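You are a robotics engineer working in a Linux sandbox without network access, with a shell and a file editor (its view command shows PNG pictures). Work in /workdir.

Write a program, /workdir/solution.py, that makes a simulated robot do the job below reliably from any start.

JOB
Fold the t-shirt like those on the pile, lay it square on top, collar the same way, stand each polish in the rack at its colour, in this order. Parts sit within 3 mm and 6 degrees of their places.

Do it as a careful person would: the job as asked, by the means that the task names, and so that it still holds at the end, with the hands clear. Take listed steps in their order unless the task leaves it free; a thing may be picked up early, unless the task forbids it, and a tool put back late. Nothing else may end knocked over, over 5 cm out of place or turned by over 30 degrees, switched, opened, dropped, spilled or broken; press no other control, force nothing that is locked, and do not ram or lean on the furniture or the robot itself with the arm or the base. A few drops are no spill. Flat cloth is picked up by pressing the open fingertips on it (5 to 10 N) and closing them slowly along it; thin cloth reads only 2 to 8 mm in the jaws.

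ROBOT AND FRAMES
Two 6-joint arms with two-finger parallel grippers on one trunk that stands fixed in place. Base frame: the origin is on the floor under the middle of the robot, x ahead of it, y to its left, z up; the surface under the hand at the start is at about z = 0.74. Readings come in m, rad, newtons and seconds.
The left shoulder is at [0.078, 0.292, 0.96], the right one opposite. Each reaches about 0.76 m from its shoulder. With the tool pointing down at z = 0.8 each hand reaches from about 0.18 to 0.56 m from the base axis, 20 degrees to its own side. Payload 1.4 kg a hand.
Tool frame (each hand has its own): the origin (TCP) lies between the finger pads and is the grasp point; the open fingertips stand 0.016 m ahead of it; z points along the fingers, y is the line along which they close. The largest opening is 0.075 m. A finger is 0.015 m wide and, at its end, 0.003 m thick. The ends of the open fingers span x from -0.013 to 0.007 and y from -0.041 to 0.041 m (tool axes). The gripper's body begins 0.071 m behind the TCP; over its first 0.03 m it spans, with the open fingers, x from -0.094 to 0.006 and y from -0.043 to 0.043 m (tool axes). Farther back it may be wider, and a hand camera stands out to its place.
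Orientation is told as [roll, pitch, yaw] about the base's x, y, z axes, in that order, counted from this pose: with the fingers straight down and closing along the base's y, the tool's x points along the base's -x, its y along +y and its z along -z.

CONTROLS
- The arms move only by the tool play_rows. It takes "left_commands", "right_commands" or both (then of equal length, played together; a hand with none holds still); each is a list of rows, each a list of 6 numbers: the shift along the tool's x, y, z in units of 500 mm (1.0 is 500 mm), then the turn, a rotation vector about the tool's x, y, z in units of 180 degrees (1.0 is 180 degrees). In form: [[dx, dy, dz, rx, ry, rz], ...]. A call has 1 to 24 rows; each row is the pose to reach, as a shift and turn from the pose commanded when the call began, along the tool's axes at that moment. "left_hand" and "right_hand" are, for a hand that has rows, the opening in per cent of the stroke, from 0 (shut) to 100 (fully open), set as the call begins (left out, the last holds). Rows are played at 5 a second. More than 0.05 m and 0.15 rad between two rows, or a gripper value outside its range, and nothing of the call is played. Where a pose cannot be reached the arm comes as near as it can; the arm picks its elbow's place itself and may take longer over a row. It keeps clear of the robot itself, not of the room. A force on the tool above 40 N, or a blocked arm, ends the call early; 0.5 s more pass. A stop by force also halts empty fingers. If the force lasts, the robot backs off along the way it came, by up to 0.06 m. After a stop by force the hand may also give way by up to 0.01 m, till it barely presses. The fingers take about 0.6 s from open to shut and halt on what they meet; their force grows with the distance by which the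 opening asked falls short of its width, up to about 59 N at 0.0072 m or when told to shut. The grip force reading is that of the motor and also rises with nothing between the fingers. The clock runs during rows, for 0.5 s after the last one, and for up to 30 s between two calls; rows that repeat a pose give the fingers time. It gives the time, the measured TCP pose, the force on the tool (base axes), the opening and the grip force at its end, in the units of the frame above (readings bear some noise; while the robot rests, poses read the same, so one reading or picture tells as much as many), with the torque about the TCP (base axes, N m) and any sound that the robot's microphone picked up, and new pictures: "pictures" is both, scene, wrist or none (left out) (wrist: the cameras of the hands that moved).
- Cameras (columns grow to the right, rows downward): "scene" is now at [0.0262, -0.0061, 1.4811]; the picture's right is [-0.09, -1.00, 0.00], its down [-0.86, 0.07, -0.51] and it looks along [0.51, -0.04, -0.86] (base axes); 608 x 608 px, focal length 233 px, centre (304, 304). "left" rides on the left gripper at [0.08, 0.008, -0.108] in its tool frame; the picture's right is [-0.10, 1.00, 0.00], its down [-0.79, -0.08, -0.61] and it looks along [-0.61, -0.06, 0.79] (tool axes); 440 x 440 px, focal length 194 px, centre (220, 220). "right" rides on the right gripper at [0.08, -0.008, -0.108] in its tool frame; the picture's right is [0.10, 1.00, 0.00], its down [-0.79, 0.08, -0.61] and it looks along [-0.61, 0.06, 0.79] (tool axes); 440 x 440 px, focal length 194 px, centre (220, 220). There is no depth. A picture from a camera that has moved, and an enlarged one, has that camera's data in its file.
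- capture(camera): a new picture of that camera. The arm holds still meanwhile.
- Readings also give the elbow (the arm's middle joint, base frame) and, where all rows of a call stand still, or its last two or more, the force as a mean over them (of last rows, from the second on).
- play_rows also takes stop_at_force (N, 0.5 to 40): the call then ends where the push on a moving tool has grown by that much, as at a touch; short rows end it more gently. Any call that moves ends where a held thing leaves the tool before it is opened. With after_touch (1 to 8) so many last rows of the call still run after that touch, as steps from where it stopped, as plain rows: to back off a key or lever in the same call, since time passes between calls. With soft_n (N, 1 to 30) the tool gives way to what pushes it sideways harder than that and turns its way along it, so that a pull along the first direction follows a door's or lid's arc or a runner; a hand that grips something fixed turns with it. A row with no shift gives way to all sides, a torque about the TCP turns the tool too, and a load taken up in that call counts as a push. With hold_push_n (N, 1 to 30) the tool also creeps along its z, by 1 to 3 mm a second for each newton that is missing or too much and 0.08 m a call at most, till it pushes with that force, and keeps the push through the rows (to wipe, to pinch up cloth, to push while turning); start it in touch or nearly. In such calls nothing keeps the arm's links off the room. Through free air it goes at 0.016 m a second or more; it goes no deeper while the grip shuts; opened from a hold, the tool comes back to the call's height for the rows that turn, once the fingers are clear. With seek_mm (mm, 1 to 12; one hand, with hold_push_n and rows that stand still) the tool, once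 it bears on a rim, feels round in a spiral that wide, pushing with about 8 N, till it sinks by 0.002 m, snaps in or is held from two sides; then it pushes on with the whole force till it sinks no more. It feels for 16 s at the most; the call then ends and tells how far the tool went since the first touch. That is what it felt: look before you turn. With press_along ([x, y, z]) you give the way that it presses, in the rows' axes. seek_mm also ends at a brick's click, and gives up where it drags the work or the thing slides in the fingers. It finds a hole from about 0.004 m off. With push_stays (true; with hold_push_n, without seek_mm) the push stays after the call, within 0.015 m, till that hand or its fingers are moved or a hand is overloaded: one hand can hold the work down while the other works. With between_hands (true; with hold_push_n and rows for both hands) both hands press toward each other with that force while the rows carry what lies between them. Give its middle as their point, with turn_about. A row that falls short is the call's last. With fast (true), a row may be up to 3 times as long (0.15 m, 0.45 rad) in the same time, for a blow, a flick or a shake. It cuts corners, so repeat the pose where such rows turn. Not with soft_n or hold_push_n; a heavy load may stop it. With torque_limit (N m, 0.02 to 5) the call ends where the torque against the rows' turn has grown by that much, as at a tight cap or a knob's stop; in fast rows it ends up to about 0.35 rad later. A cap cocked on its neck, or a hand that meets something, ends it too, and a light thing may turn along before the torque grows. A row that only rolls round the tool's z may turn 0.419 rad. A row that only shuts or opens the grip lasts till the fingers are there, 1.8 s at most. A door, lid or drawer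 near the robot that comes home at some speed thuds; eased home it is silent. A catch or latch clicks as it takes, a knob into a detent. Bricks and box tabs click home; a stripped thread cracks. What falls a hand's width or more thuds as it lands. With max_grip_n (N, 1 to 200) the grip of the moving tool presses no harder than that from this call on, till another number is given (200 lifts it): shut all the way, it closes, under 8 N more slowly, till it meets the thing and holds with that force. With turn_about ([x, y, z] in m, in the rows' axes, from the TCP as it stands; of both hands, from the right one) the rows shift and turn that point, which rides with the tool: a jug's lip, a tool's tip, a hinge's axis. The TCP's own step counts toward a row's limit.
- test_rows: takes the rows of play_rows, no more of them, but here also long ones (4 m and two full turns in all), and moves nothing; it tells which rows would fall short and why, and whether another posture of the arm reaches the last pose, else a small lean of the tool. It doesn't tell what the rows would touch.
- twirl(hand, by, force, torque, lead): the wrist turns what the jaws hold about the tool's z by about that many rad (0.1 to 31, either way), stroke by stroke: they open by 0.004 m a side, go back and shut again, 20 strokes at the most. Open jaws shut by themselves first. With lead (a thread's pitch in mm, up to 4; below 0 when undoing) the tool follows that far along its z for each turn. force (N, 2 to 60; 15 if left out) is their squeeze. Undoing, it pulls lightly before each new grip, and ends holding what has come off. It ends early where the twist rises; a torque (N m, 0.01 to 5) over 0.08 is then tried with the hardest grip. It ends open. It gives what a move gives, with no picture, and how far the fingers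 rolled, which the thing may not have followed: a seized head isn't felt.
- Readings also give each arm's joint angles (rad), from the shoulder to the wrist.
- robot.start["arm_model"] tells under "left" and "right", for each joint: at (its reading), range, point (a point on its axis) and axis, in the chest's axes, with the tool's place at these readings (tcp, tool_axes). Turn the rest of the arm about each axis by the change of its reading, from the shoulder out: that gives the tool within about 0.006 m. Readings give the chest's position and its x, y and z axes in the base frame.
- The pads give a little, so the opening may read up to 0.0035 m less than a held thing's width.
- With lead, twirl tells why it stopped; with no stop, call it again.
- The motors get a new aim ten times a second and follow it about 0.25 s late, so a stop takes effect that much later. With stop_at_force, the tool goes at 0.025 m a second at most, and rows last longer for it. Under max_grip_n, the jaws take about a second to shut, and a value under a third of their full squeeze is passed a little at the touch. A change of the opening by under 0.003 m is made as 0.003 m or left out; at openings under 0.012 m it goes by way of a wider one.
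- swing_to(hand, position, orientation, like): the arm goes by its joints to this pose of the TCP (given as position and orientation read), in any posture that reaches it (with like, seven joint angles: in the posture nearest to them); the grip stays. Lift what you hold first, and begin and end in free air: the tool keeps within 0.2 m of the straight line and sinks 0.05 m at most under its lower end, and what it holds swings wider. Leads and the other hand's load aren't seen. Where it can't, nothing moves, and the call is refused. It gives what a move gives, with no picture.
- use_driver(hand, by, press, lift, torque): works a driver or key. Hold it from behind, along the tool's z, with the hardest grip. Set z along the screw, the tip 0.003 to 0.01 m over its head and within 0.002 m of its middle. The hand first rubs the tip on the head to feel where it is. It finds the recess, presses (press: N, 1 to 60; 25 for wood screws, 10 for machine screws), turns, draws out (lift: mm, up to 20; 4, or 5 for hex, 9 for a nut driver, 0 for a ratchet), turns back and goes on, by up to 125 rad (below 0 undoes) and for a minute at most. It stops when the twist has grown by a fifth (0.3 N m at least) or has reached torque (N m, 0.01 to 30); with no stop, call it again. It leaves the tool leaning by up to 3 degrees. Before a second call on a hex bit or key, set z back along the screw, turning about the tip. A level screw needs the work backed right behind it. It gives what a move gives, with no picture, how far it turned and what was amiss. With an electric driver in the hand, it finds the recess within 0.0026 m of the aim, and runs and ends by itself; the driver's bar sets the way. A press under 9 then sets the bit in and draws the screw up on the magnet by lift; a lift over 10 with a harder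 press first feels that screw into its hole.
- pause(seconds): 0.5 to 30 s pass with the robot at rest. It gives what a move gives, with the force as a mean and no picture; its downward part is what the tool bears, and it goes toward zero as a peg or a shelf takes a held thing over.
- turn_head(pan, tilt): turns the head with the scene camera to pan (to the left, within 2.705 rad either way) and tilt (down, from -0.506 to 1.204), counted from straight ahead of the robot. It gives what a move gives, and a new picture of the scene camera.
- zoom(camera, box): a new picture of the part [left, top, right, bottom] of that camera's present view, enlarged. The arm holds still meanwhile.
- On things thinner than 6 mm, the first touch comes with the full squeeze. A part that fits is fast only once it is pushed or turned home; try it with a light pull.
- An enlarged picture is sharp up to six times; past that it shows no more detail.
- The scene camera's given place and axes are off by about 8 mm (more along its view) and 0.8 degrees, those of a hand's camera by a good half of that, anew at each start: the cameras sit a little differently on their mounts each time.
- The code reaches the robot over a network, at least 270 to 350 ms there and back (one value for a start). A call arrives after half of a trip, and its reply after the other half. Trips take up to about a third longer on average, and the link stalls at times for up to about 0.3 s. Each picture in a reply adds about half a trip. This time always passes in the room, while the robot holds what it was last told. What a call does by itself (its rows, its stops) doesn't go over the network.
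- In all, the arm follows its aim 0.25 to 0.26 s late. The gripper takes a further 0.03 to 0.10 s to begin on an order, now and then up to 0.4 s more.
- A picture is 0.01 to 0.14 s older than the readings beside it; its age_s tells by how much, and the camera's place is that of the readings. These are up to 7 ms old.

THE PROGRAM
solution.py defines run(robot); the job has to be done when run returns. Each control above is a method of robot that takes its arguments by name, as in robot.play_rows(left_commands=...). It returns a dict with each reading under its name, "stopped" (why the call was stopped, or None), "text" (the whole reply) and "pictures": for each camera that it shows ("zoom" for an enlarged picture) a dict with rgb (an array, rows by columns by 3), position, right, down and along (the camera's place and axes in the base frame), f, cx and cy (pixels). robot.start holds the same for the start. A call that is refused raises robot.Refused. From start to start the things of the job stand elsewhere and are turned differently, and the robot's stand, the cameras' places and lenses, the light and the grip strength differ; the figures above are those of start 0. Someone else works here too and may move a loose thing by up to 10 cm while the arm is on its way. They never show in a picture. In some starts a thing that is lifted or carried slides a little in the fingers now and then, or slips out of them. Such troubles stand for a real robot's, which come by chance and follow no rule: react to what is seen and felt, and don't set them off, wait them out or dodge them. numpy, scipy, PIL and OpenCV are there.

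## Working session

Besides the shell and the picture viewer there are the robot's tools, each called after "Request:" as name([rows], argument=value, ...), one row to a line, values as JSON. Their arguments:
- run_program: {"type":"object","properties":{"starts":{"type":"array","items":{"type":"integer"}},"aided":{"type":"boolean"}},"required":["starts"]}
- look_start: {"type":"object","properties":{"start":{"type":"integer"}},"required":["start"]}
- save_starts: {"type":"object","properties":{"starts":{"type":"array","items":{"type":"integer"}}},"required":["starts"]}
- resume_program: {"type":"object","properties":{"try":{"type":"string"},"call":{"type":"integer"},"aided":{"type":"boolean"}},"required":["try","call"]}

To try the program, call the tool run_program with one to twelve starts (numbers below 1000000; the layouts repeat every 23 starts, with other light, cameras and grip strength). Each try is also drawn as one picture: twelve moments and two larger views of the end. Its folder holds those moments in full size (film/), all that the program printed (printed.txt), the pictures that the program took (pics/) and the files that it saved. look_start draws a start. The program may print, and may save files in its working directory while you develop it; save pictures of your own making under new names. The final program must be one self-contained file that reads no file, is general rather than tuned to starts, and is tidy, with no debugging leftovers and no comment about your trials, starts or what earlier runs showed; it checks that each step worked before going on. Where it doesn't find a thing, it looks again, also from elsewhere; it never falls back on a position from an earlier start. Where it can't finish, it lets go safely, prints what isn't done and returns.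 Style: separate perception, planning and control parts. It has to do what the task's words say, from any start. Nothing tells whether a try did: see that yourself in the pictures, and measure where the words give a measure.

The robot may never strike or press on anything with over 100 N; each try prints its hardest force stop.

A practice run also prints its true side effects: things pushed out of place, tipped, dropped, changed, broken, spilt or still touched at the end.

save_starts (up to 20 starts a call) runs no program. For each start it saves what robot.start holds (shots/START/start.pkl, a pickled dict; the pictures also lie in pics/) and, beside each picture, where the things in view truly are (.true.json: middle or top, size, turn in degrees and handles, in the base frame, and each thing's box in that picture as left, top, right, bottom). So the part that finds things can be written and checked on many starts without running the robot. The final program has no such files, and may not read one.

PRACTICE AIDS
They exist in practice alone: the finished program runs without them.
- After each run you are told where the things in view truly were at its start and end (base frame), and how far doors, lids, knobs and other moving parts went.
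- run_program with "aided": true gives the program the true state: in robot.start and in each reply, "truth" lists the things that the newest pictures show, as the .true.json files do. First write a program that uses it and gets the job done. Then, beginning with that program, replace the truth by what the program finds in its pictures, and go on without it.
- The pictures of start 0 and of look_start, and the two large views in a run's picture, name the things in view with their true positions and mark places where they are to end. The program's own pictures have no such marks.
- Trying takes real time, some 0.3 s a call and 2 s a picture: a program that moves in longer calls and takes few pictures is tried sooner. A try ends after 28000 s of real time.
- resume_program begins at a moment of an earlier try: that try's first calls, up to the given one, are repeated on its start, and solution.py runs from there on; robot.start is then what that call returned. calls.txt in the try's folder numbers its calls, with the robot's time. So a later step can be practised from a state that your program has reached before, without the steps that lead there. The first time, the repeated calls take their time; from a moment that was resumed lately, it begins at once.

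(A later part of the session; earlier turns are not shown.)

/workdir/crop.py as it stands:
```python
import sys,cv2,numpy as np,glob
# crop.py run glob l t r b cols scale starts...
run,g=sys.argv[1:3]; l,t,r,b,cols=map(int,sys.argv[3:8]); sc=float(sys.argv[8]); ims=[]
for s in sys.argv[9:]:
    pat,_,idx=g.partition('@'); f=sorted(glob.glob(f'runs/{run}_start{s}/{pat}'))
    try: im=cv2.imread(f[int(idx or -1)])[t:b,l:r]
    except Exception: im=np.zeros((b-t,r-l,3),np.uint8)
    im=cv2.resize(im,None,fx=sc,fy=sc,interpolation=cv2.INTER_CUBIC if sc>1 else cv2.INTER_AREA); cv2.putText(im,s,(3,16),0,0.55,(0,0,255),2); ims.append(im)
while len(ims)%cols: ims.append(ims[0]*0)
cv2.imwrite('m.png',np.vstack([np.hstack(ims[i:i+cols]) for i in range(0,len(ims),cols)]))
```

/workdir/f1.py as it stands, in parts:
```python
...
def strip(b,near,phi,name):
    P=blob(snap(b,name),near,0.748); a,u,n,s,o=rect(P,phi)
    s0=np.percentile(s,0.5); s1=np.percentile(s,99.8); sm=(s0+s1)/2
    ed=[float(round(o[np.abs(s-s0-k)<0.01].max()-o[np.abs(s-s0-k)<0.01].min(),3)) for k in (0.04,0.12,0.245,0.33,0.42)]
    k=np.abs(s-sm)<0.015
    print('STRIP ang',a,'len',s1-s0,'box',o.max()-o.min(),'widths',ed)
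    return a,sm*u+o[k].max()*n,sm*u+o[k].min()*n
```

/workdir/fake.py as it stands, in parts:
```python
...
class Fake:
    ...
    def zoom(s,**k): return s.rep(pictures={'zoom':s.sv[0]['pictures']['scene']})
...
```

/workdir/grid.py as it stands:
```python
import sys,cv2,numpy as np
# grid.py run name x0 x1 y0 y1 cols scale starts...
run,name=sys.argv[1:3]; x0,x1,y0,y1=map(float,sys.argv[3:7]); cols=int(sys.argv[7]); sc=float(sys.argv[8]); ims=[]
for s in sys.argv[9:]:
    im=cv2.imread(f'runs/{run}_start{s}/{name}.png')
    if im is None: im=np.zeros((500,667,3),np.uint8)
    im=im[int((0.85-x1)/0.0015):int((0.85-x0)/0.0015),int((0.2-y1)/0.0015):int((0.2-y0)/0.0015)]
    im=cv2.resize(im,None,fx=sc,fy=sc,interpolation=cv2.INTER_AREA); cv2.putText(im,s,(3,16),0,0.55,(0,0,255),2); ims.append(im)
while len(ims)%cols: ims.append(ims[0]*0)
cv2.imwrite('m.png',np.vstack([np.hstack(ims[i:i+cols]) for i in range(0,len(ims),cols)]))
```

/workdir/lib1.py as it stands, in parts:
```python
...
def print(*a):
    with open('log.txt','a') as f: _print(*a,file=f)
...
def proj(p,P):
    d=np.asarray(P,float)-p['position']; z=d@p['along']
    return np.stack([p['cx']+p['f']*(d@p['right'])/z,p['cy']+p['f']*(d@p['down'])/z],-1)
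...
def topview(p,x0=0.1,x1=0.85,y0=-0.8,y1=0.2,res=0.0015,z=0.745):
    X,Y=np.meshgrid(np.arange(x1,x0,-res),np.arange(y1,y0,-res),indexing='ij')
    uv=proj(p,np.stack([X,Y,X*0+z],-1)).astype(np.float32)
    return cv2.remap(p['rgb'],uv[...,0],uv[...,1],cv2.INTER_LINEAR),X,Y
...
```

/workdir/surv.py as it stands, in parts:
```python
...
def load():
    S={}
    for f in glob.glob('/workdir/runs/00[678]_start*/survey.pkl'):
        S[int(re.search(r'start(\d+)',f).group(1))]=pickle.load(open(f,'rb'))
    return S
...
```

Request:
run_program(starts=[0,23,46,69,92,115,138,161,47,70,93,116], aided=true)

```text
start 0: the program ran to its end; ended at 137 s after 52 calls; force stops 0; side effects: none; picture: runs/019_start0/film.png
truly, at the start (base frame, m): green t-shirt middle [0.524, -0.14, 0.742], its own corners (two of the hem, then the upper outer ends) [[0.264, 0.042, 0.742], [0.264, -0.322, 0.743], [0.651, -0.415, 0.743], [0.651, 0.134, 0.743]], the middle of its top edge [0.748, -0.14, 0.742], 100% lying open; party rack middle [0.665, 0.279, 0.75], turned -38.0 degrees; party polish middle [0.597, 0.154, 0.766], turned -81.0 degrees; party polish middle [0.514, 0.343, 0.766], turned 145.0 degrees; party polish middle [0.514, 0.15, 0.766], turned -52.0 degrees; party polish middle [0.415, 0.123, 0.766], turned -143.0 degrees; party polish middle [0.452, 0.228, 0.766], turned 179.0 degrees
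truly, at the end (base frame, m): green t-shirt middle [0.402, -0.523, 0.787], its own corners (two of the hem, then the upper outer ends) [[0.373, -0.542, 0.8], [0.297, -0.503, 0.742], [0.389, -0.485, 0.782], [0.473, -0.566, 0.783]], the middle of its top edge [0.542, -0.56, 0.783], 30% lying open; party rack middle [0.665, 0.279, 0.75], turned -38.0 degrees; party polish middle [0.597, 0.154, 0.766], turned -81.0 degrees; party polish middle [0.514, 0.343, 0.766], turned 145.0 degrees; party polish middle [0.514, 0.15, 0.766], turned -52.0 degrees; party polish middle [0.415, 0.123, 0.766], turned -143.0 degrees; party polish middle [0.452, 0.228, 0.766], turned 179.0 degrees; folded green t-shirt middle [0.442, -0.558, 0.75], turned -89.0 degrees; folded green t-shirt middle [0.457, -0.564, 0.771], turned -90.0 degrees

start 23: the program ran to its end; ended at 84 s after 29 calls; force stops 0; side effects: none; picture: runs/019_start23/film.png
truly, at the start (base frame, m): green t-shirt middle [0.524, -0.14, 0.742], its own corners (two of the hem, then the upper outer ends) [[0.264, 0.042, 0.742], [0.264, -0.322, 0.743], [0.651, -0.414, 0.743], [0.651, 0.134, 0.743]], the middle of its top edge [0.748, -0.14, 0.742], 100% lying open; party rack middle [0.665, 0.279, 0.75], turned -38.0 degrees; party polish middle [0.597, 0.154, 0.766], turned -81.0 degrees; party polish middle [0.514, 0.343, 0.766], turned 145.0 degrees; party polish middle [0.514, 0.15, 0.766], turned -52.0 degrees; party polish middle [0.415, 0.123, 0.766], turned -143.0 degrees; party polish middle [0.452, 0.228, 0.766], turned 179.0 degrees
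truly, at the end (base frame, m): green t-shirt middle [0.351, -0.233, 0.755], its own corners (two of the hem, then the upper outer ends) [[0.297, -0.194, 0.75], [0.305, -0.144, 0.741], [0.381, -0.206, 0.742], [0.409, -0.339, 0.742]], the middle of its top edge [0.434, -0.323, 0.749], 31% lying open; party rack middle [0.665, 0.279, 0.75], turned -38.0 degrees; party polish middle [0.597, 0.154, 0.766], turned -81.0 degrees; party polish middle [0.514, 0.343, 0.766], turned 145.0 degrees; party polish middle [0.514, 0.15, 0.766], turned -52.0 degrees; party polish middle [0.415, 0.123, 0.766], turned -143.0 degrees; party polish middle [0.452, 0.228, 0.766], turned 179.0 degrees; folded green t-shirt middle [0.472, -0.57, 0.771], turned -85.0 degrees; folded green t-shirt middle [0.473, -0.563, 0.75], turned -87.0 degrees

start 46: the program ran to its end; ended at 137 s after 52 calls; force stops 0; side effects: none; picture: runs/019_start46/film.png
truly, at the start (base frame, m): green t-shirt middle [0.524, -0.14, 0.742], its own corners (two of the hem, then the upper outer ends) [[0.264, 0.042, 0.742], [0.264, -0.322, 0.743], [0.651, -0.415, 0.743], [0.651, 0.134, 0.743]], the middle of its top edge [0.748, -0.14, 0.742], 100% lying open; party rack middle [0.665, 0.279, 0.75], turned -38.0 degrees; party polish middle [0.597, 0.154, 0.766], turned -81.0 degrees; party polish middle [0.514, 0.343, 0.766], turned 145.0 degrees; party polish middle [0.514, 0.15, 0.766], turned -52.0 degrees; party polish middle [0.415, 0.123, 0.766], turned -143.0 degrees; party polish middle [0.452, 0.228, 0.766], turned 179.0 degrees
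truly, at the end (base frame, m): green t-shirt middle [0.423, -0.517, 0.792], its own corners (two of the hem, then the upper outer ends) [[0.398, -0.553, 0.813], [0.371, -0.458, 0.762], [0.409, -0.55, 0.782], [0.502, -0.503, 0.782]], the middle of its top edge [0.557, -0.553, 0.783], 29% lying open; party rack middle [0.665, 0.279, 0.75], turned -38.0 degrees; party polish middle [0.597, 0.154, 0.766], turned -81.0 degrees; party polish middle [0.514, 0.343, 0.766], turned 145.0 degrees; party polish middle [0.514, 0.15, 0.766], turned -52.0 degrees; party polish middle [0.415, 0.123, 0.766], turned -143.0 degrees; party polish middle [0.452, 0.228, 0.766], turned 179.0 degrees; folded green t-shirt middle [0.441, -0.556, 0.75], turned -90.0 degrees; folded green t-shirt middle [0.454, -0.557, 0.771], turned -90.0 degrees

start 69: the program ran to its end; ended at 84 s after 29 calls; force stops 0; side effects: none; picture: runs/019_start69/film.png
truly, at the start (base frame, m): green t-shirt middle [0.524, -0.14, 0.742], its own corners (two of the hem, then the upper outer ends) [[0.264, 0.042, 0.742], [0.264, -0.322, 0.743], [0.651, -0.415, 0.743], [0.651, 0.134, 0.743]], the middle of its top edge [0.748, -0.14, 0.742], 100% lying open; party rack middle [0.665, 0.279, 0.75], turned -38.0 degrees; party polish middle [0.597, 0.154, 0.766], turned -81.0 degrees; party polish middle [0.514, 0.343, 0.766], turned 145.0 degrees; party polish middle [0.514, 0.15, 0.766], turned -52.0 degrees; party polish middle [0.415, 0.123, 0.766], turned -143.0 degrees; party polish middle [0.452, 0.228, 0.766], turned 179.0 degrees
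truly, at the end (base frame, m): green t-shirt middle [0.466, -0.299, 0.763], its own corners (two of the hem, then the upper outer ends) [[0.584, -0.143, 0.747], [0.597, -0.313, 0.742], [0.495, -0.318, 0.741], [0.443, -0.376, 0.771]], the middle of its top edge [0.424, -0.404, 0.761], 28% lying open; party rack middle [0.665, 0.279, 0.75], turned -38.0 degrees; party polish middle [0.597, 0.154, 0.766], turned -81.0 degrees; party polish middle [0.514, 0.343, 0.766], turned 145.0 degrees; party polish middle [0.514, 0.15, 0.766], turned -52.0 degrees; party polish middle [0.415, 0.123, 0.766], turned -143.0 degrees; party polish middle [0.452, 0.228, 0.766], turned 179.0 degrees; folded green t-shirt middle [0.472, -0.57, 0.771], turned -85.0 degrees; folded green t-shirt middle [0.473, -0.563, 0.75], turned -87.0 degrees

start 92: the program ran to its end; ended at 140 s after 52 calls; force stops 0; side effects: tee pile was pushed out of place; picture: runs/019_start92/film.png
truly, at the start (base frame, m): green t-shirt middle [0.524, -0.14, 0.742], its own corners (two of the hem, then the upper outer ends) [[0.264, 0.042, 0.742], [0.264, -0.322, 0.743], [0.651, -0.415, 0.743], [0.651, 0.134, 0.743]], the middle of its top edge [0.748, -0.14, 0.742], 100% lying open; party rack middle [0.665, 0.279, 0.75], turned -38.0 degrees; party polish middle [0.597, 0.154, 0.766], turned -81.0 degrees; party polish middle [0.514, 0.343, 0.766], turned 145.0 degrees; party polish middle [0.514, 0.15, 0.766], turned -52.0 degrees; party polish middle [0.415, 0.123, 0.766], turned -143.0 degrees; party polish middle [0.452, 0.228, 0.766], turned 179.0 degrees
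truly, at the end (base frame, m): green t-shirt middle [0.465, -0.528, 0.793], its own corners (two of the hem, then the upper outer ends) [[0.568, -0.438, 0.747], [0.495, -0.399, 0.742], [0.571, -0.565, 0.746], [0.469, -0.599, 0.81]], the middle of its top edge [0.512, -0.569, 0.814], 25% lying open; party rack middle [0.665, 0.279, 0.75], turned -38.0 degrees; party polish middle [0.597, 0.154, 0.766], turned -81.0 degrees; party polish middle [0.514, 0.343, 0.766], turned 145.0 degrees; party polish middle [0.514, 0.15, 0.766], turned -52.0 degrees; party polish middle [0.415, 0.123, 0.766], turned -143.0 degrees; party polish middle [0.452, 0.228, 0.766], turned 179.0 degrees; folded green t-shirt middle [0.394, -0.568, 0.75], turned -99.0 degrees; folded green t-shirt middle [0.416, -0.568, 0.771], turned -100.0 degrees

start 115: the program ran to its end; ended at 87 s after 29 calls; force stops 0; side effects: none; picture: runs/019_start115/film.png
truly, at the start (base frame, m): green t-shirt middle [0.524, -0.14, 0.742], its own corners (two of the hem, then the upper outer ends) [[0.264, 0.042, 0.742], [0.264, -0.322, 0.743], [0.651, -0.415, 0.743], [0.651, 0.134, 0.743]], the middle of its top edge [0.748, -0.14, 0.742], 100% lying open; party rack middle [0.665, 0.279, 0.75], turned -38.0 degrees; party polish middle [0.597, 0.154, 0.766], turned -81.0 degrees; party polish middle [0.514, 0.343, 0.766], turned 145.0 degrees; party polish middle [0.514, 0.15, 0.766], turned -52.0 degrees; party polish middle [0.415, 0.123, 0.766], turned -143.0 degrees; party polish middle [0.452, 0.228, 0.766], turned 179.0 degrees
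truly, at the end (base frame, m): green t-shirt middle [0.331, -0.189, 0.762], its own corners (two of the hem, then the upper outer ends) [[0.305, -0.138, 0.744], [0.367, -0.278, 0.741], [0.314, -0.209, 0.741], [0.331, -0.088, 0.741]], the middle of its top edge [0.319, -0.241, 0.754], 23% lying open; party rack middle [0.665, 0.279, 0.75], turned -38.0 degrees; party polish middle [0.597, 0.154, 0.766], turned -81.0 degrees; party polish middle [0.514, 0.343, 0.766], turned 145.0 degrees; party polish middle [0.514, 0.15, 0.766], turned -52.0 degrees; party polish middle [0.415, 0.123, 0.766], turned -143.0 degrees; party polish middle [0.452, 0.228, 0.766], turned 179.0 degrees; folded green t-shirt middle [0.472, -0.57, 0.771], turned -85.0 degrees; folded green t-shirt middle [0.473, -0.563, 0.75], turned -87.0 degrees

start 138: the program ran to its end; ended at 141 s after 52 calls; force stops 0; side effects: none; picture: runs/019_start138/film.png
truly, at the start (base frame, m): green t-shirt middle [0.524, -0.14, 0.742], its own corners (two of the hem, then the upper outer ends) [[0.264, 0.042, 0.742], [0.264, -0.322, 0.743], [0.651, -0.415, 0.743], [0.651, 0.134, 0.743]], the middle of its top edge [0.748, -0.14, 0.742], 100% lying open; party rack middle [0.665, 0.279, 0.75], turned -38.0 degrees; party polish middle [0.597, 0.154, 0.766], turned -81.0 degrees; party polish middle [0.514, 0.343, 0.766], turned 145.0 degrees; party polish middle [0.514, 0.15, 0.766], turned -52.0 degrees; party polish middle [0.415, 0.123, 0.766], turned -143.0 degrees; party polish middle [0.452, 0.228, 0.766], turned 179.0 degrees
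truly, at the end (base frame, m): green t-shirt middle [0.386, -0.531, 0.781], its own corners (two of the hem, then the upper outer ends) [[0.328, -0.542, 0.773], [0.433, -0.565, 0.79], [0.362, -0.506, 0.782], [0.434, -0.534, 0.784]], the middle of its top edge [0.523, -0.581, 0.783], 30% lying open; party rack middle [0.665, 0.279, 0.75], turned -38.0 degrees; party polish middle [0.597, 0.154, 0.766], turned -81.0 degrees; party polish middle [0.514, 0.343, 0.766], turned 145.0 degrees; party polish middle [0.514, 0.15, 0.766], turned -52.0 degrees; party polish middle [0.415, 0.123, 0.766], turned -143.0 degrees; party polish middle [0.452, 0.228, 0.766], turned 179.0 degrees; folded green t-shirt middle [0.448, -0.565, 0.75], turned -86.0 degrees; folded green t-shirt middle [0.456, -0.577, 0.771], turned -89.0 degrees

start 161: the program ran to its end; ended at 85 s after 29 calls; force stops 0; side effects: none; picture: runs/019_start161/film.png
truly, at the start (base frame, m): green t-shirt middle [0.524, -0.14, 0.742], its own corners (two of the hem, then the upper outer ends) [[0.264, 0.042, 0.742], [0.264, -0.322, 0.743], [0.651, -0.414, 0.743], [0.651, 0.134, 0.743]], the middle of its top edge [0.748, -0.14, 0.742], 100% lying open; party rack middle [0.665, 0.279, 0.75], turned -38.0 degrees; party polish middle [0.597, 0.154, 0.766], turned -81.0 degrees; party polish middle [0.514, 0.343, 0.766], turned 145.0 degrees; party polish middle [0.514, 0.15, 0.766], turned -52.0 degrees; party polish middle [0.415, 0.123, 0.766], turned -143.0 degrees; party polish middle [0.452, 0.228, 0.766], turned 179.0 degrees
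truly, at the end (base frame, m): green t-shirt middle [0.359, -0.236, 0.758], its own corners (two of the hem, then the upper outer ends) [[0.291, -0.152, 0.745], [0.382, -0.217, 0.742], [0.352, -0.206, 0.741], [0.403, -0.322, 0.748]], the middle of its top edge [0.444, -0.359, 0.742], 31% lying open; party rack middle [0.665, 0.279, 0.75], turned -38.0 degrees; party polish middle [0.597, 0.154, 0.766], turned -81.0 degrees; party polish middle [0.514, 0.343, 0.766], turned 145.0 degrees; party polish middle [0.514, 0.15, 0.766], turned -52.0 degrees; party polish middle [0.415, 0.123, 0.766], turned -143.0 degrees; party polish middle [0.452, 0.228, 0.766], turned 179.0 degrees; folded green t-shirt middle [0.472, -0.57, 0.771], turned -85.0 degrees; folded green t-shirt middle [0.473, -0.563, 0.75], turned -87.0 degrees

start 47: the program ran to its end; ended at 134 s after 52 calls; force stops 0; side effects: none; picture: runs/019_start47/film.png
truly, at the start (base frame, m): green t-shirt middle [0.474, -0.14, 0.742], its own corners (two of the hem, then the upper outer ends) [[0.214, 0.042, 0.742], [0.214, -0.322, 0.743], [0.601, -0.415, 0.743], [0.601, 0.134, 0.743]], the middle of its top edge [0.698, -0.14, 0.742], 100% lying open; party rack middle [0.635, 0.263, 0.75], turned -119.0 degrees; party polish middle [0.43, 0.134, 0.766], turned -119.0 degrees; party polish middle [0.46, 0.405, 0.766], turned -133.0 degrees; party polish middle [0.395, 0.313, 0.766], turned 53.0 degrees; party polish middle [0.4, 0.182, 0.766], turned -104.0 degrees; party polish middle [0.423, 0.23, 0.766], turned 84.0 degrees
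truly, at the end (base frame, m): green t-shirt middle [0.338, -0.564, 0.786], its own corners (two of the hem, then the upper outer ends) [[0.298, -0.628, 0.778], [0.339, -0.529, 0.791], [0.337, -0.531, 0.782], [0.423, -0.591, 0.784]], the middle of its top edge [0.471, -0.62, 0.783], 28% lying open; party rack middle [0.635, 0.263, 0.75], turned -119.0 degrees; party polish middle [0.43, 0.134, 0.766], turned -119.0 degrees; party polish middle [0.46, 0.405, 0.766], turned -133.0 degrees; party polish middle [0.395, 0.313, 0.766], turned 53.0 degrees; party polish middle [0.4, 0.182, 0.766], turned -104.0 degrees; party polish middle [0.423, 0.23, 0.766], turned 84.0 degrees; folded green t-shirt middle [0.423, -0.555, 0.771], turned -108.0 degrees; folded green t-shirt middle [0.417, -0.559, 0.75], turned -110.0 degrees

start 70: the program ran to its end; ended at 88 s after 29 calls; force stops 0; side effects: none; picture: runs/019_start70/film.png
truly, at the start (base frame, m): green t-shirt middle [0.474, -0.14, 0.742], its own corners (two of the hem, then the upper outer ends) [[0.214, 0.042, 0.742], [0.214, -0.322, 0.743], [0.601, -0.415, 0.743], [0.601, 0.134, 0.743]], the middle of its top edge [0.698, -0.14, 0.742], 100% lying open; party rack middle [0.635, 0.263, 0.75], turned -119.0 degrees; party polish middle [0.43, 0.134, 0.766], turned -119.0 degrees; party polish middle [0.46, 0.405, 0.766], turned -133.0 degrees; party polish middle [0.395, 0.313, 0.766], turned 53.0 degrees; party polish middle [0.4, 0.182, 0.766], turned -104.0 degrees; party polish middle [0.423, 0.23, 0.766], turned 84.0 degrees
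truly, at the end (base frame, m): green t-shirt middle [0.401, -0.26, 0.758], its own corners (two of the hem, then the upper outer ends) [[0.482, -0.306, 0.743], [0.433, -0.339, 0.741], [0.365, -0.255, 0.741], [0.439, -0.304, 0.741]], the middle of its top edge [0.458, -0.364, 0.742], 30% lying open; party rack middle [0.635, 0.263, 0.75], turned -119.0 degrees; party polish middle [0.43, 0.134, 0.766], turned -119.0 degrees; party polish middle [0.46, 0.405, 0.766], turned -133.0 degrees; party polish middle [0.395, 0.313, 0.766], turned 53.0 degrees; party polish middle [0.4, 0.182, 0.766], turned -104.0 degrees; party polish middle [0.423, 0.23, 0.766], turned 84.0 degrees; folded green t-shirt middle [0.425, -0.569, 0.771], turned -102.0 degrees; folded green t-shirt middle [0.423, -0.569, 0.75], turned -105.0 degrees

start 93: the program ran to its end; ended at 133 s after 52 calls; force stops 0; side effects: none; picture: runs/019_start93/film.png
truly, at the start (base frame, m): green t-shirt middle [0.474, -0.14, 0.742], its own corners (two of the hem, then the upper outer ends) [[0.214, 0.042, 0.742], [0.214, -0.322, 0.743], [0.601, -0.415, 0.743], [0.601, 0.134, 0.743]], the middle of its top edge [0.698, -0.14, 0.742], 100% lying open; party rack middle [0.635, 0.263, 0.75], turned -119.0 degrees; party polish middle [0.43, 0.134, 0.766], turned -119.0 degrees; party polish middle [0.46, 0.405, 0.766], turned -133.0 degrees; party polish middle [0.395, 0.313, 0.766], turned 53.0 degrees; party polish middle [0.4, 0.182, 0.766], turned -104.0 degrees; party polish middle [0.423, 0.23, 0.766], turned 84.0 degrees
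truly, at the end (base frame, m): green t-shirt middle [0.355, -0.553, 0.79], its own corners (two of the hem, then the upper outer ends) [[0.483, -0.556, 0.783], [0.429, -0.606, 0.783], [0.351, -0.522, 0.782], [0.379, -0.599, 0.791]], the middle of its top edge [0.469, -0.587, 0.788], 26% lying open; party rack middle [0.635, 0.263, 0.75], turned -119.0 degrees; party polish middle [0.43, 0.134, 0.766], turned -119.0 degrees; party polish middle [0.46, 0.405, 0.766], turned -133.0 degrees; party polish middle [0.395, 0.313, 0.766], turned 53.0 degrees; party polish middle [0.4, 0.182, 0.766], turned -104.0 degrees; party polish middle [0.423, 0.23, 0.766], turned 84.0 degrees; folded green t-shirt middle [0.396, -0.553, 0.75], turned -110.0 degrees; folded green t-shirt middle [0.413, -0.553, 0.771], turned -110.0 degrees

start 116: the program ran to its end; ended at 80 s after 29 calls; force stops 0; side effects: none; picture: runs/019_start116/film.png
truly, at the start (base frame, m): green t-shirt middle [0.474, -0.14, 0.742], its own corners (two of the hem, then the upper outer ends) [[0.214, 0.042, 0.742], [0.214, -0.322, 0.743], [0.601, -0.415, 0.743], [0.601, 0.134, 0.743]], the middle of its top edge [0.698, -0.14, 0.742], 100% lying open; party rack middle [0.635, 0.263, 0.75], turned -119.0 degrees; party polish middle [0.43, 0.134, 0.766], turned -119.0 degrees; party polish middle [0.46, 0.405, 0.766], turned -133.0 degrees; party polish middle [0.395, 0.313, 0.766], turned 53.0 degrees; party polish middle [0.4, 0.182, 0.766], turned -104.0 degrees; party polish middle [0.423, 0.23, 0.766], turned 84.0 degrees
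truly, at the end (base frame, m): green t-shirt middle [0.343, -0.193, 0.77], its own corners (two of the hem, then the upper outer ends) [[0.296, -0.204, 0.758], [0.404, -0.229, 0.749], [0.319, -0.149, 0.741], [0.349, -0.139, 0.757]], the middle of its top edge [0.356, -0.243, 0.764], 15% lying open; party rack middle [0.635, 0.263, 0.75], turned -119.0 degrees; party polish middle [0.43, 0.134, 0.766], turned -119.0 degrees; party polish middle [0.46, 0.405, 0.766], turned -133.0 degrees; party polish middle [0.395, 0.313, 0.766], turned 53.0 degrees; party polish middle [0.4, 0.182, 0.766], turned -104.0 degrees; party polish middle [0.423, 0.23, 0.766], turned 84.0 degrees; folded green t-shirt middle [0.425, -0.569, 0.771], turned -102.0 degrees; folded green t-shirt middle [0.423, -0.569, 0.75], turned -105.0 degrees
```

```bash
cd /workdir; python3 grid.py 019 a_half 0.28 0.8 -0.5 0.2 4 0.7 0 23 46 69 92 115 138 161 47 70 93 116; cp m.png m0.png; python3 grid.py 019 c_laid 0.15 0.65 -0.62 -0.02 4 0.8 0 23 46 69 92 115 138 161 47 70 93 116; for s in 0 23 46 69 92 115 138 161 47 70 93 116; do echo == $s $(grep -E "^\{" runs/019_start$s/log.txt); grep -E "HALF" runs/019_start$s/log.txt | python3 -c "import sys,re; print(re.sub(r'(\d\.\d{3})\d+',r'\1',sys.stdin.read().strip()))"; grep -E " (pinch|lift|lay) " runs/019_start$s/log.txt | sed -E 's/^ *[0-9.]+ ([a-z]+ [lr]).*gap ([0-9.]+).*/\1 \2/' | tr '\n' ' '; echo; grep TEXT runs/019_start$s/log.txt | cut -c1-200; done
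```

```text
== 0 { (1, (0.03, 0.03), 0.245, 0.27, -18, 55, 60, 0.015, 0.022, 0, 25, 0.21)

pinch l 0.0029 pinch r 0.0038 lift l 0.0026 lift r 0.0038 lay l 0.0026 lay r 0.0038 pinch r 0.0034 pinch l 0.0031 lift l 0.0029 lift r 0.0031 lay l 0.0029 lay r 0.0031 
== 23 { (0, (0.03, 0.03), 0.245, 0.255, -18, 55, 60, 0.015, 0.022, 0, 25, 0.21)

pinch l 0.0027 pinch r 0.0036 lift l 0.0027 lift r 0.0036 lay l 0.0024 lay r 0.0036 pinch r 0.0033 pinch l 0.0021 lift l 0.0021 lift r 0.0033 lay l 0.0021 lay r 0.0033 
== 46 { (1, (0.045, 0.045), 0.245, 0.27, -18, 70, 70, 0.02, 0.03, 0, 0, 0.21)

pinch l 0.002 pinch r 0.0035 lift l 0.002 lift r 0.0035 lay l 0.002 lay r 0.0035 pinch r 0.0035 pinch l 0.0047 lift l 0.0043 lift r 0.0035 lay l 0.0043 lay r 0.0035 
== 69 { (0, (0.075, 0.075), 0.245, 0.27, -18, 70, 70, 0.02, 0.015, 0, 25, 0.2)

pinch l 0.0019 pinch r 0.0035 lift l 0.0018 lift r 0.0035 lay l 0.0018 lay r 0.0035 pinch r 0.0018 pinch l 0.0 lift l 0.0 lift r 0.0017 lay l 0.0 lay r 0.0017 
    TEXT ['left hand out of reach, approached as far as the arm can: row 8 (row 8: the arm would meet the other arm; short by 0.014 m and 0.052 rad)']
== 92 { (1, (0.03, 0.03), 0.235, 0.26, -12, 45, 50, 0.012, 0.03, 0, 35, 0.2)

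pinch l 0.0018 pinch r 0.0036 lift l 0.0018 lift r 0.0034 lay l 0.0018 lay r 0.0034 pinch r 0.0039 pinch l 0.0 lift l 0.0 lift r 0.0039 lay l 0.0 lay r 0.0037 
== 115 { (0, (0.02, 0.02), 0.25, 0.29, -12, 55, 70, 0.012, 0.022, -90, 25, 0.2)

pinch l 0.0027 pinch r 0.004 lift l 0.0025 lift r 0.0038 lay l 0.0025 lay r 0.0038 pinch r 0.0 pinch l 0.0077 lift l 0.0075 lift r 0.0 lay l 0.0074 lay r 0.0 
== 138 { (1, (0.045, 0.03), 0.24, 0.25, -18, 55, 60, 0.015, 0.022, -90, 25, 0.2)

pinch l 0.0026 pinch r 0.0041 lift l 0.0026 lift r 0.0041 lay l 0.0026 lay r 0.0041 pinch r 0.003 pinch l 0.007 lift l 0.0067 lift r 0.003 lay l 0.0067 lay r 0.003 
== 161 { (0, (0.045, 0.045), 0.24, 0.24, -18, 65, 65, 0.025, 0.035, 0, 0, 0.21)

pinch l 0.0026 pinch r 0.004 lift l 0.0024 lift r 0.0038 lay l 0.0022 lay r 0.0038 pinch r 0.0036 pinch l 0.004 lift l 0.0024 lift r 0.0036 lay l 0.0024 lay r 0.0036 
== 47 { (1, (0.03, 0.03), 0.245, 0.27, -18, 55, 60, 0.015, 0.022, 0, 25, 0.21)

pinch l 0.002 pinch r 0.0038 lift l 0.002 lift r 0.0038 lay l 0.002 lay r 0.0038 pinch r 0.0031 pinch l 0.0065 lift l 0.0059 lift r 0.0025 lay l 0.0059 lay r 0.0022 
== 70 { (0, (0.045, 0.045), 0.245, 0.26, -18, 70, 70, 0.02, 0.022, 0, 25, 0.2)

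pinch l 0.0019 pinch r 0.0038 lift l 0.0019 lift r 0.0034 lay l 0.0019 lay r 0.0034 pinch r 0.0038 pinch l 0.0046 lift l 0.0042 lift r 0.0034 lay l 0.0042 lay r 0.0034 
== 93 { (1, (0.04, 0.04), 0.24, 0.26, -12, 65, 65, 0.018, 0.03, 0, 25, 0.2)

pinch l 0.003 pinch r 0.004 lift l 0.0026 lift r 0.0036 lay l 0.0026 lay r 0.0036 pinch r 0.0069 pinch l 0.0063 lift l 0.0059 lift r 0.0066 lay l 0.0059 lay r 0.0066 
== 116 { (0, (0.03, 0.03), 0.24, 0.28, -12, 45, 50, 0.015, 0.015, 0, 0, 0.2)

pinch l 0.0019 pinch r 0.0035 lift l 0.0019 lift r 0.0035 lay l 0.0019 lay r 0.0035 pinch r 0.0 pinch l 0.0045 lift l 0.0042 lift r 0.0 lay l 0.0042 lay r 0.0 [ WARN:0@0.009] global loadsave.cpp:275 findDecoder imread_('runs/019_start0/a_half.png'): can't open/read file: check file path/integrity
[ WARN:0@0.010] global loadsave.cpp:275 findDecoder imread_('runs/019_start23/a_half.png'): can't open/read file: check file path/integrity
[ WARN:0@0.011] global loadsave.cpp:275 findDecoder imread_('runs/019_start46/a_half.png'): can't open/read file: check file path/integrity
[ WARN:0@0.012] global loadsave.cpp:275 findDecoder imread_('runs/019_start69/a_half.png'): can't open/read file: check file path/integrity
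[ WARN:0@0.013] global loadsave.cpp:275 findDecoder imread_('runs/019_start92/a_half.png'): can't open/read file: check file path/integrity
[ WARN:0@0.014] global loadsave.cpp:275 findDecoder imread_('runs/019_start115/a_half.png'): can't open/read file: check file path/integrity
[ WARN:0@0.015] global loadsave.cpp:275 findDecoder imread_('runs/019_start138/a_half.png'): can't open/read file: check file path/integrity
[ WARN:0@0.016] global loadsave.cpp:275 findDecoder imread_('runs/019_start161/a_half.png'): can't open/read file: check file path/integrity
[ WARN:0@0.017] global loadsave.cpp:275 findDecoder imread_('runs/019_start47/a_half.png'): can't open/read file: check file path/integrity
[ WARN:0@0.018] global loadsave.cpp:275 findDecoder imread_('runs/019_start70/a_half.png'): can't open/read file: check file path/integrity
[ WARN:0@0.019] global loadsave.cpp:275 findDecoder imread_('runs/019_start93/a_half.png'): can't open/read file: check file path/integrity
[ WARN:0@0.020] global loadsave.cpp:275 findDecoder imread_('runs/019_start116/a_half.png'): can't open/read file: check file path/integrity
```

View /workdir/m0.png

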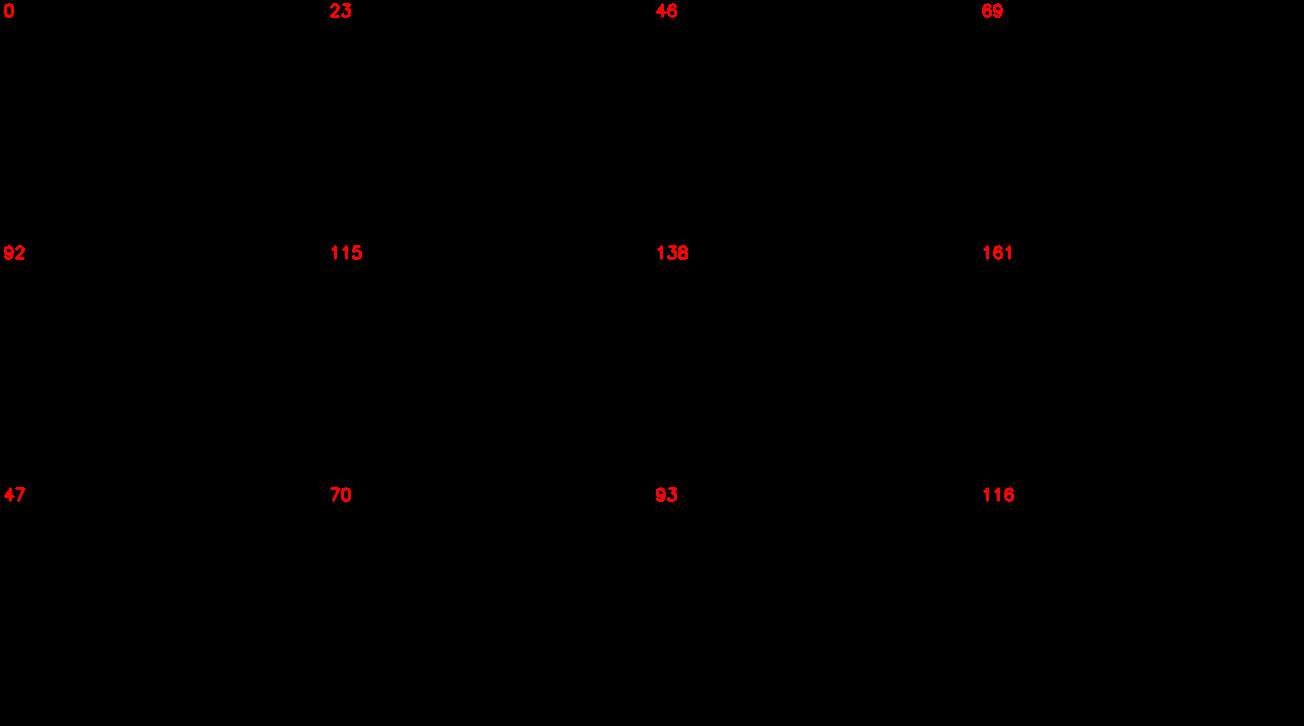

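View /workdir/m.png

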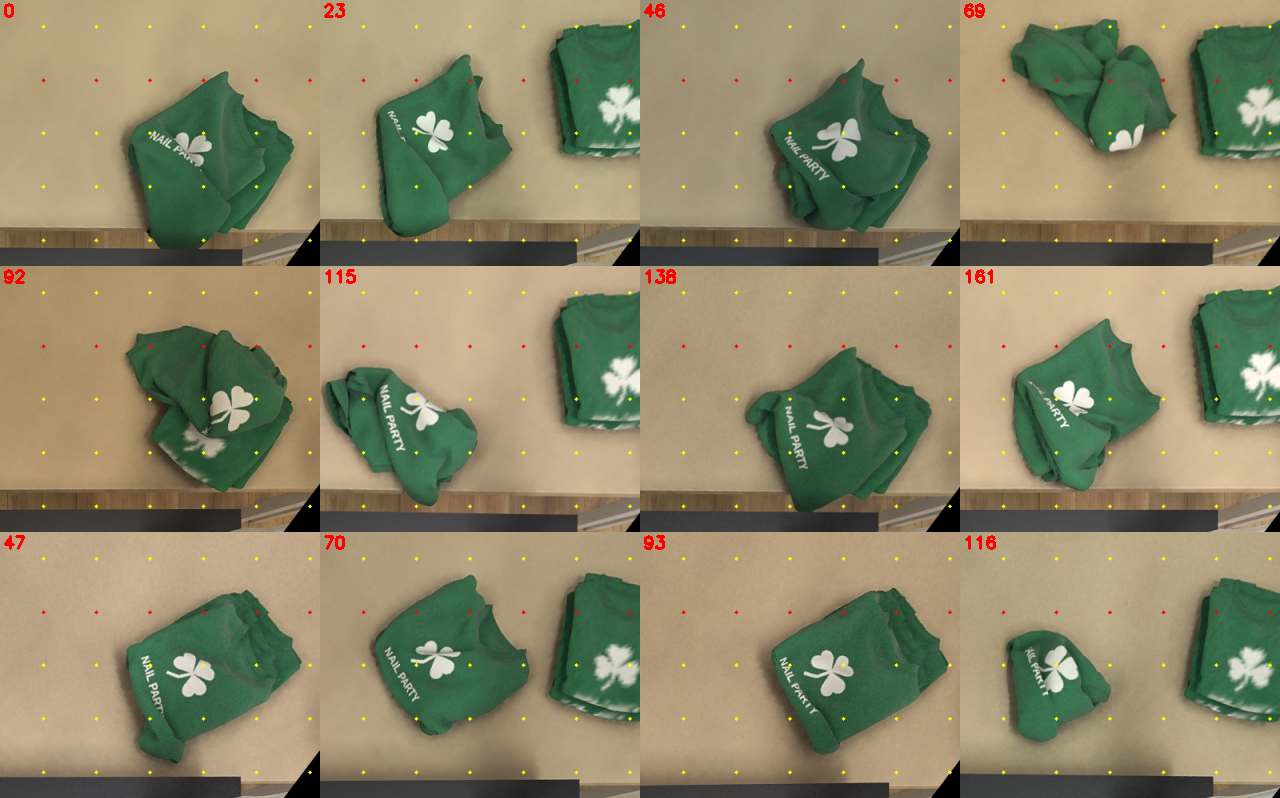

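```bash
cd /workdir && cat > tv.py <<'E'
import sys,cv2,numpy as np,glob,json
import lib1 as L
# tv.py run idx x0 x1 y0 y1 z cols res starts...   top view of the idx-th zoom picture
run,idx=sys.argv[1],sys.argv[2]; x0,x1,y0,y1,z=map(float,sys.argv[3:8]); cols=int(sys.argv[8]); res=float(sys.argv[9]); ims=[]
for s in sys.argv[10:]:
    f=sorted(glob.glob(f'runs/{run}_start{s}/pics/*zoom.png'))[int(idx)]; p=json.load(open(f[:-3]+'json')); p['rgb']=cv2.imread(f)
    for k in('position','right','down','along'): p[k]=np.array(p[k])
    im=L.topview(p,x0,x1,y0,y1,res,z)[0]; cv2.putText(im,s,(3,16),0,0.55,(0,0,255),2); ims.append(im)
while len(ims)%cols: ims.append(ims[0]*0)
cv2.imwrite('m.png',np.vstack([np.hstack(ims[i:i+cols]) for i in range(0,len(ims),cols)]))
E
cat $(ls runs/019_start0/pics/*zoom.json | head -1); python3 tv.py 019 2 0.3 0.8 -0.55 0.15 0.745 3 0.0017 0 46 92 138 47 93; cp m.png m0.png; python3 crop.py 019 'pics/*right.png' 60 60 380 340 6 0.65 0 23 46 69 92 115 138 161 47 70 93 116; cp m.png m1.png;  python3 crop.py 019 'pics/*left.png' 60 60 380 340 6 0.65 0 23 46 69 92 115 138 161 47 70 93 116; python3 -c "
import cv2,numpy as np
cv2.imwrite('m.png',np.vstack([cv2.imread('m1.png'),cv2.imread('m.png')]))"
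```

```text
{"position": [0.0261, -0.0222, 1.4841], "right": [-0.2945, -0.9557, 0.0], "down": [-0.8033, 0.2475, -0.5417], "along": [0.5176, -0.1595, -0.8406], "f": 557.0, "cx": 237.0, "cy": 308.8, "age_s": 0.034}
```

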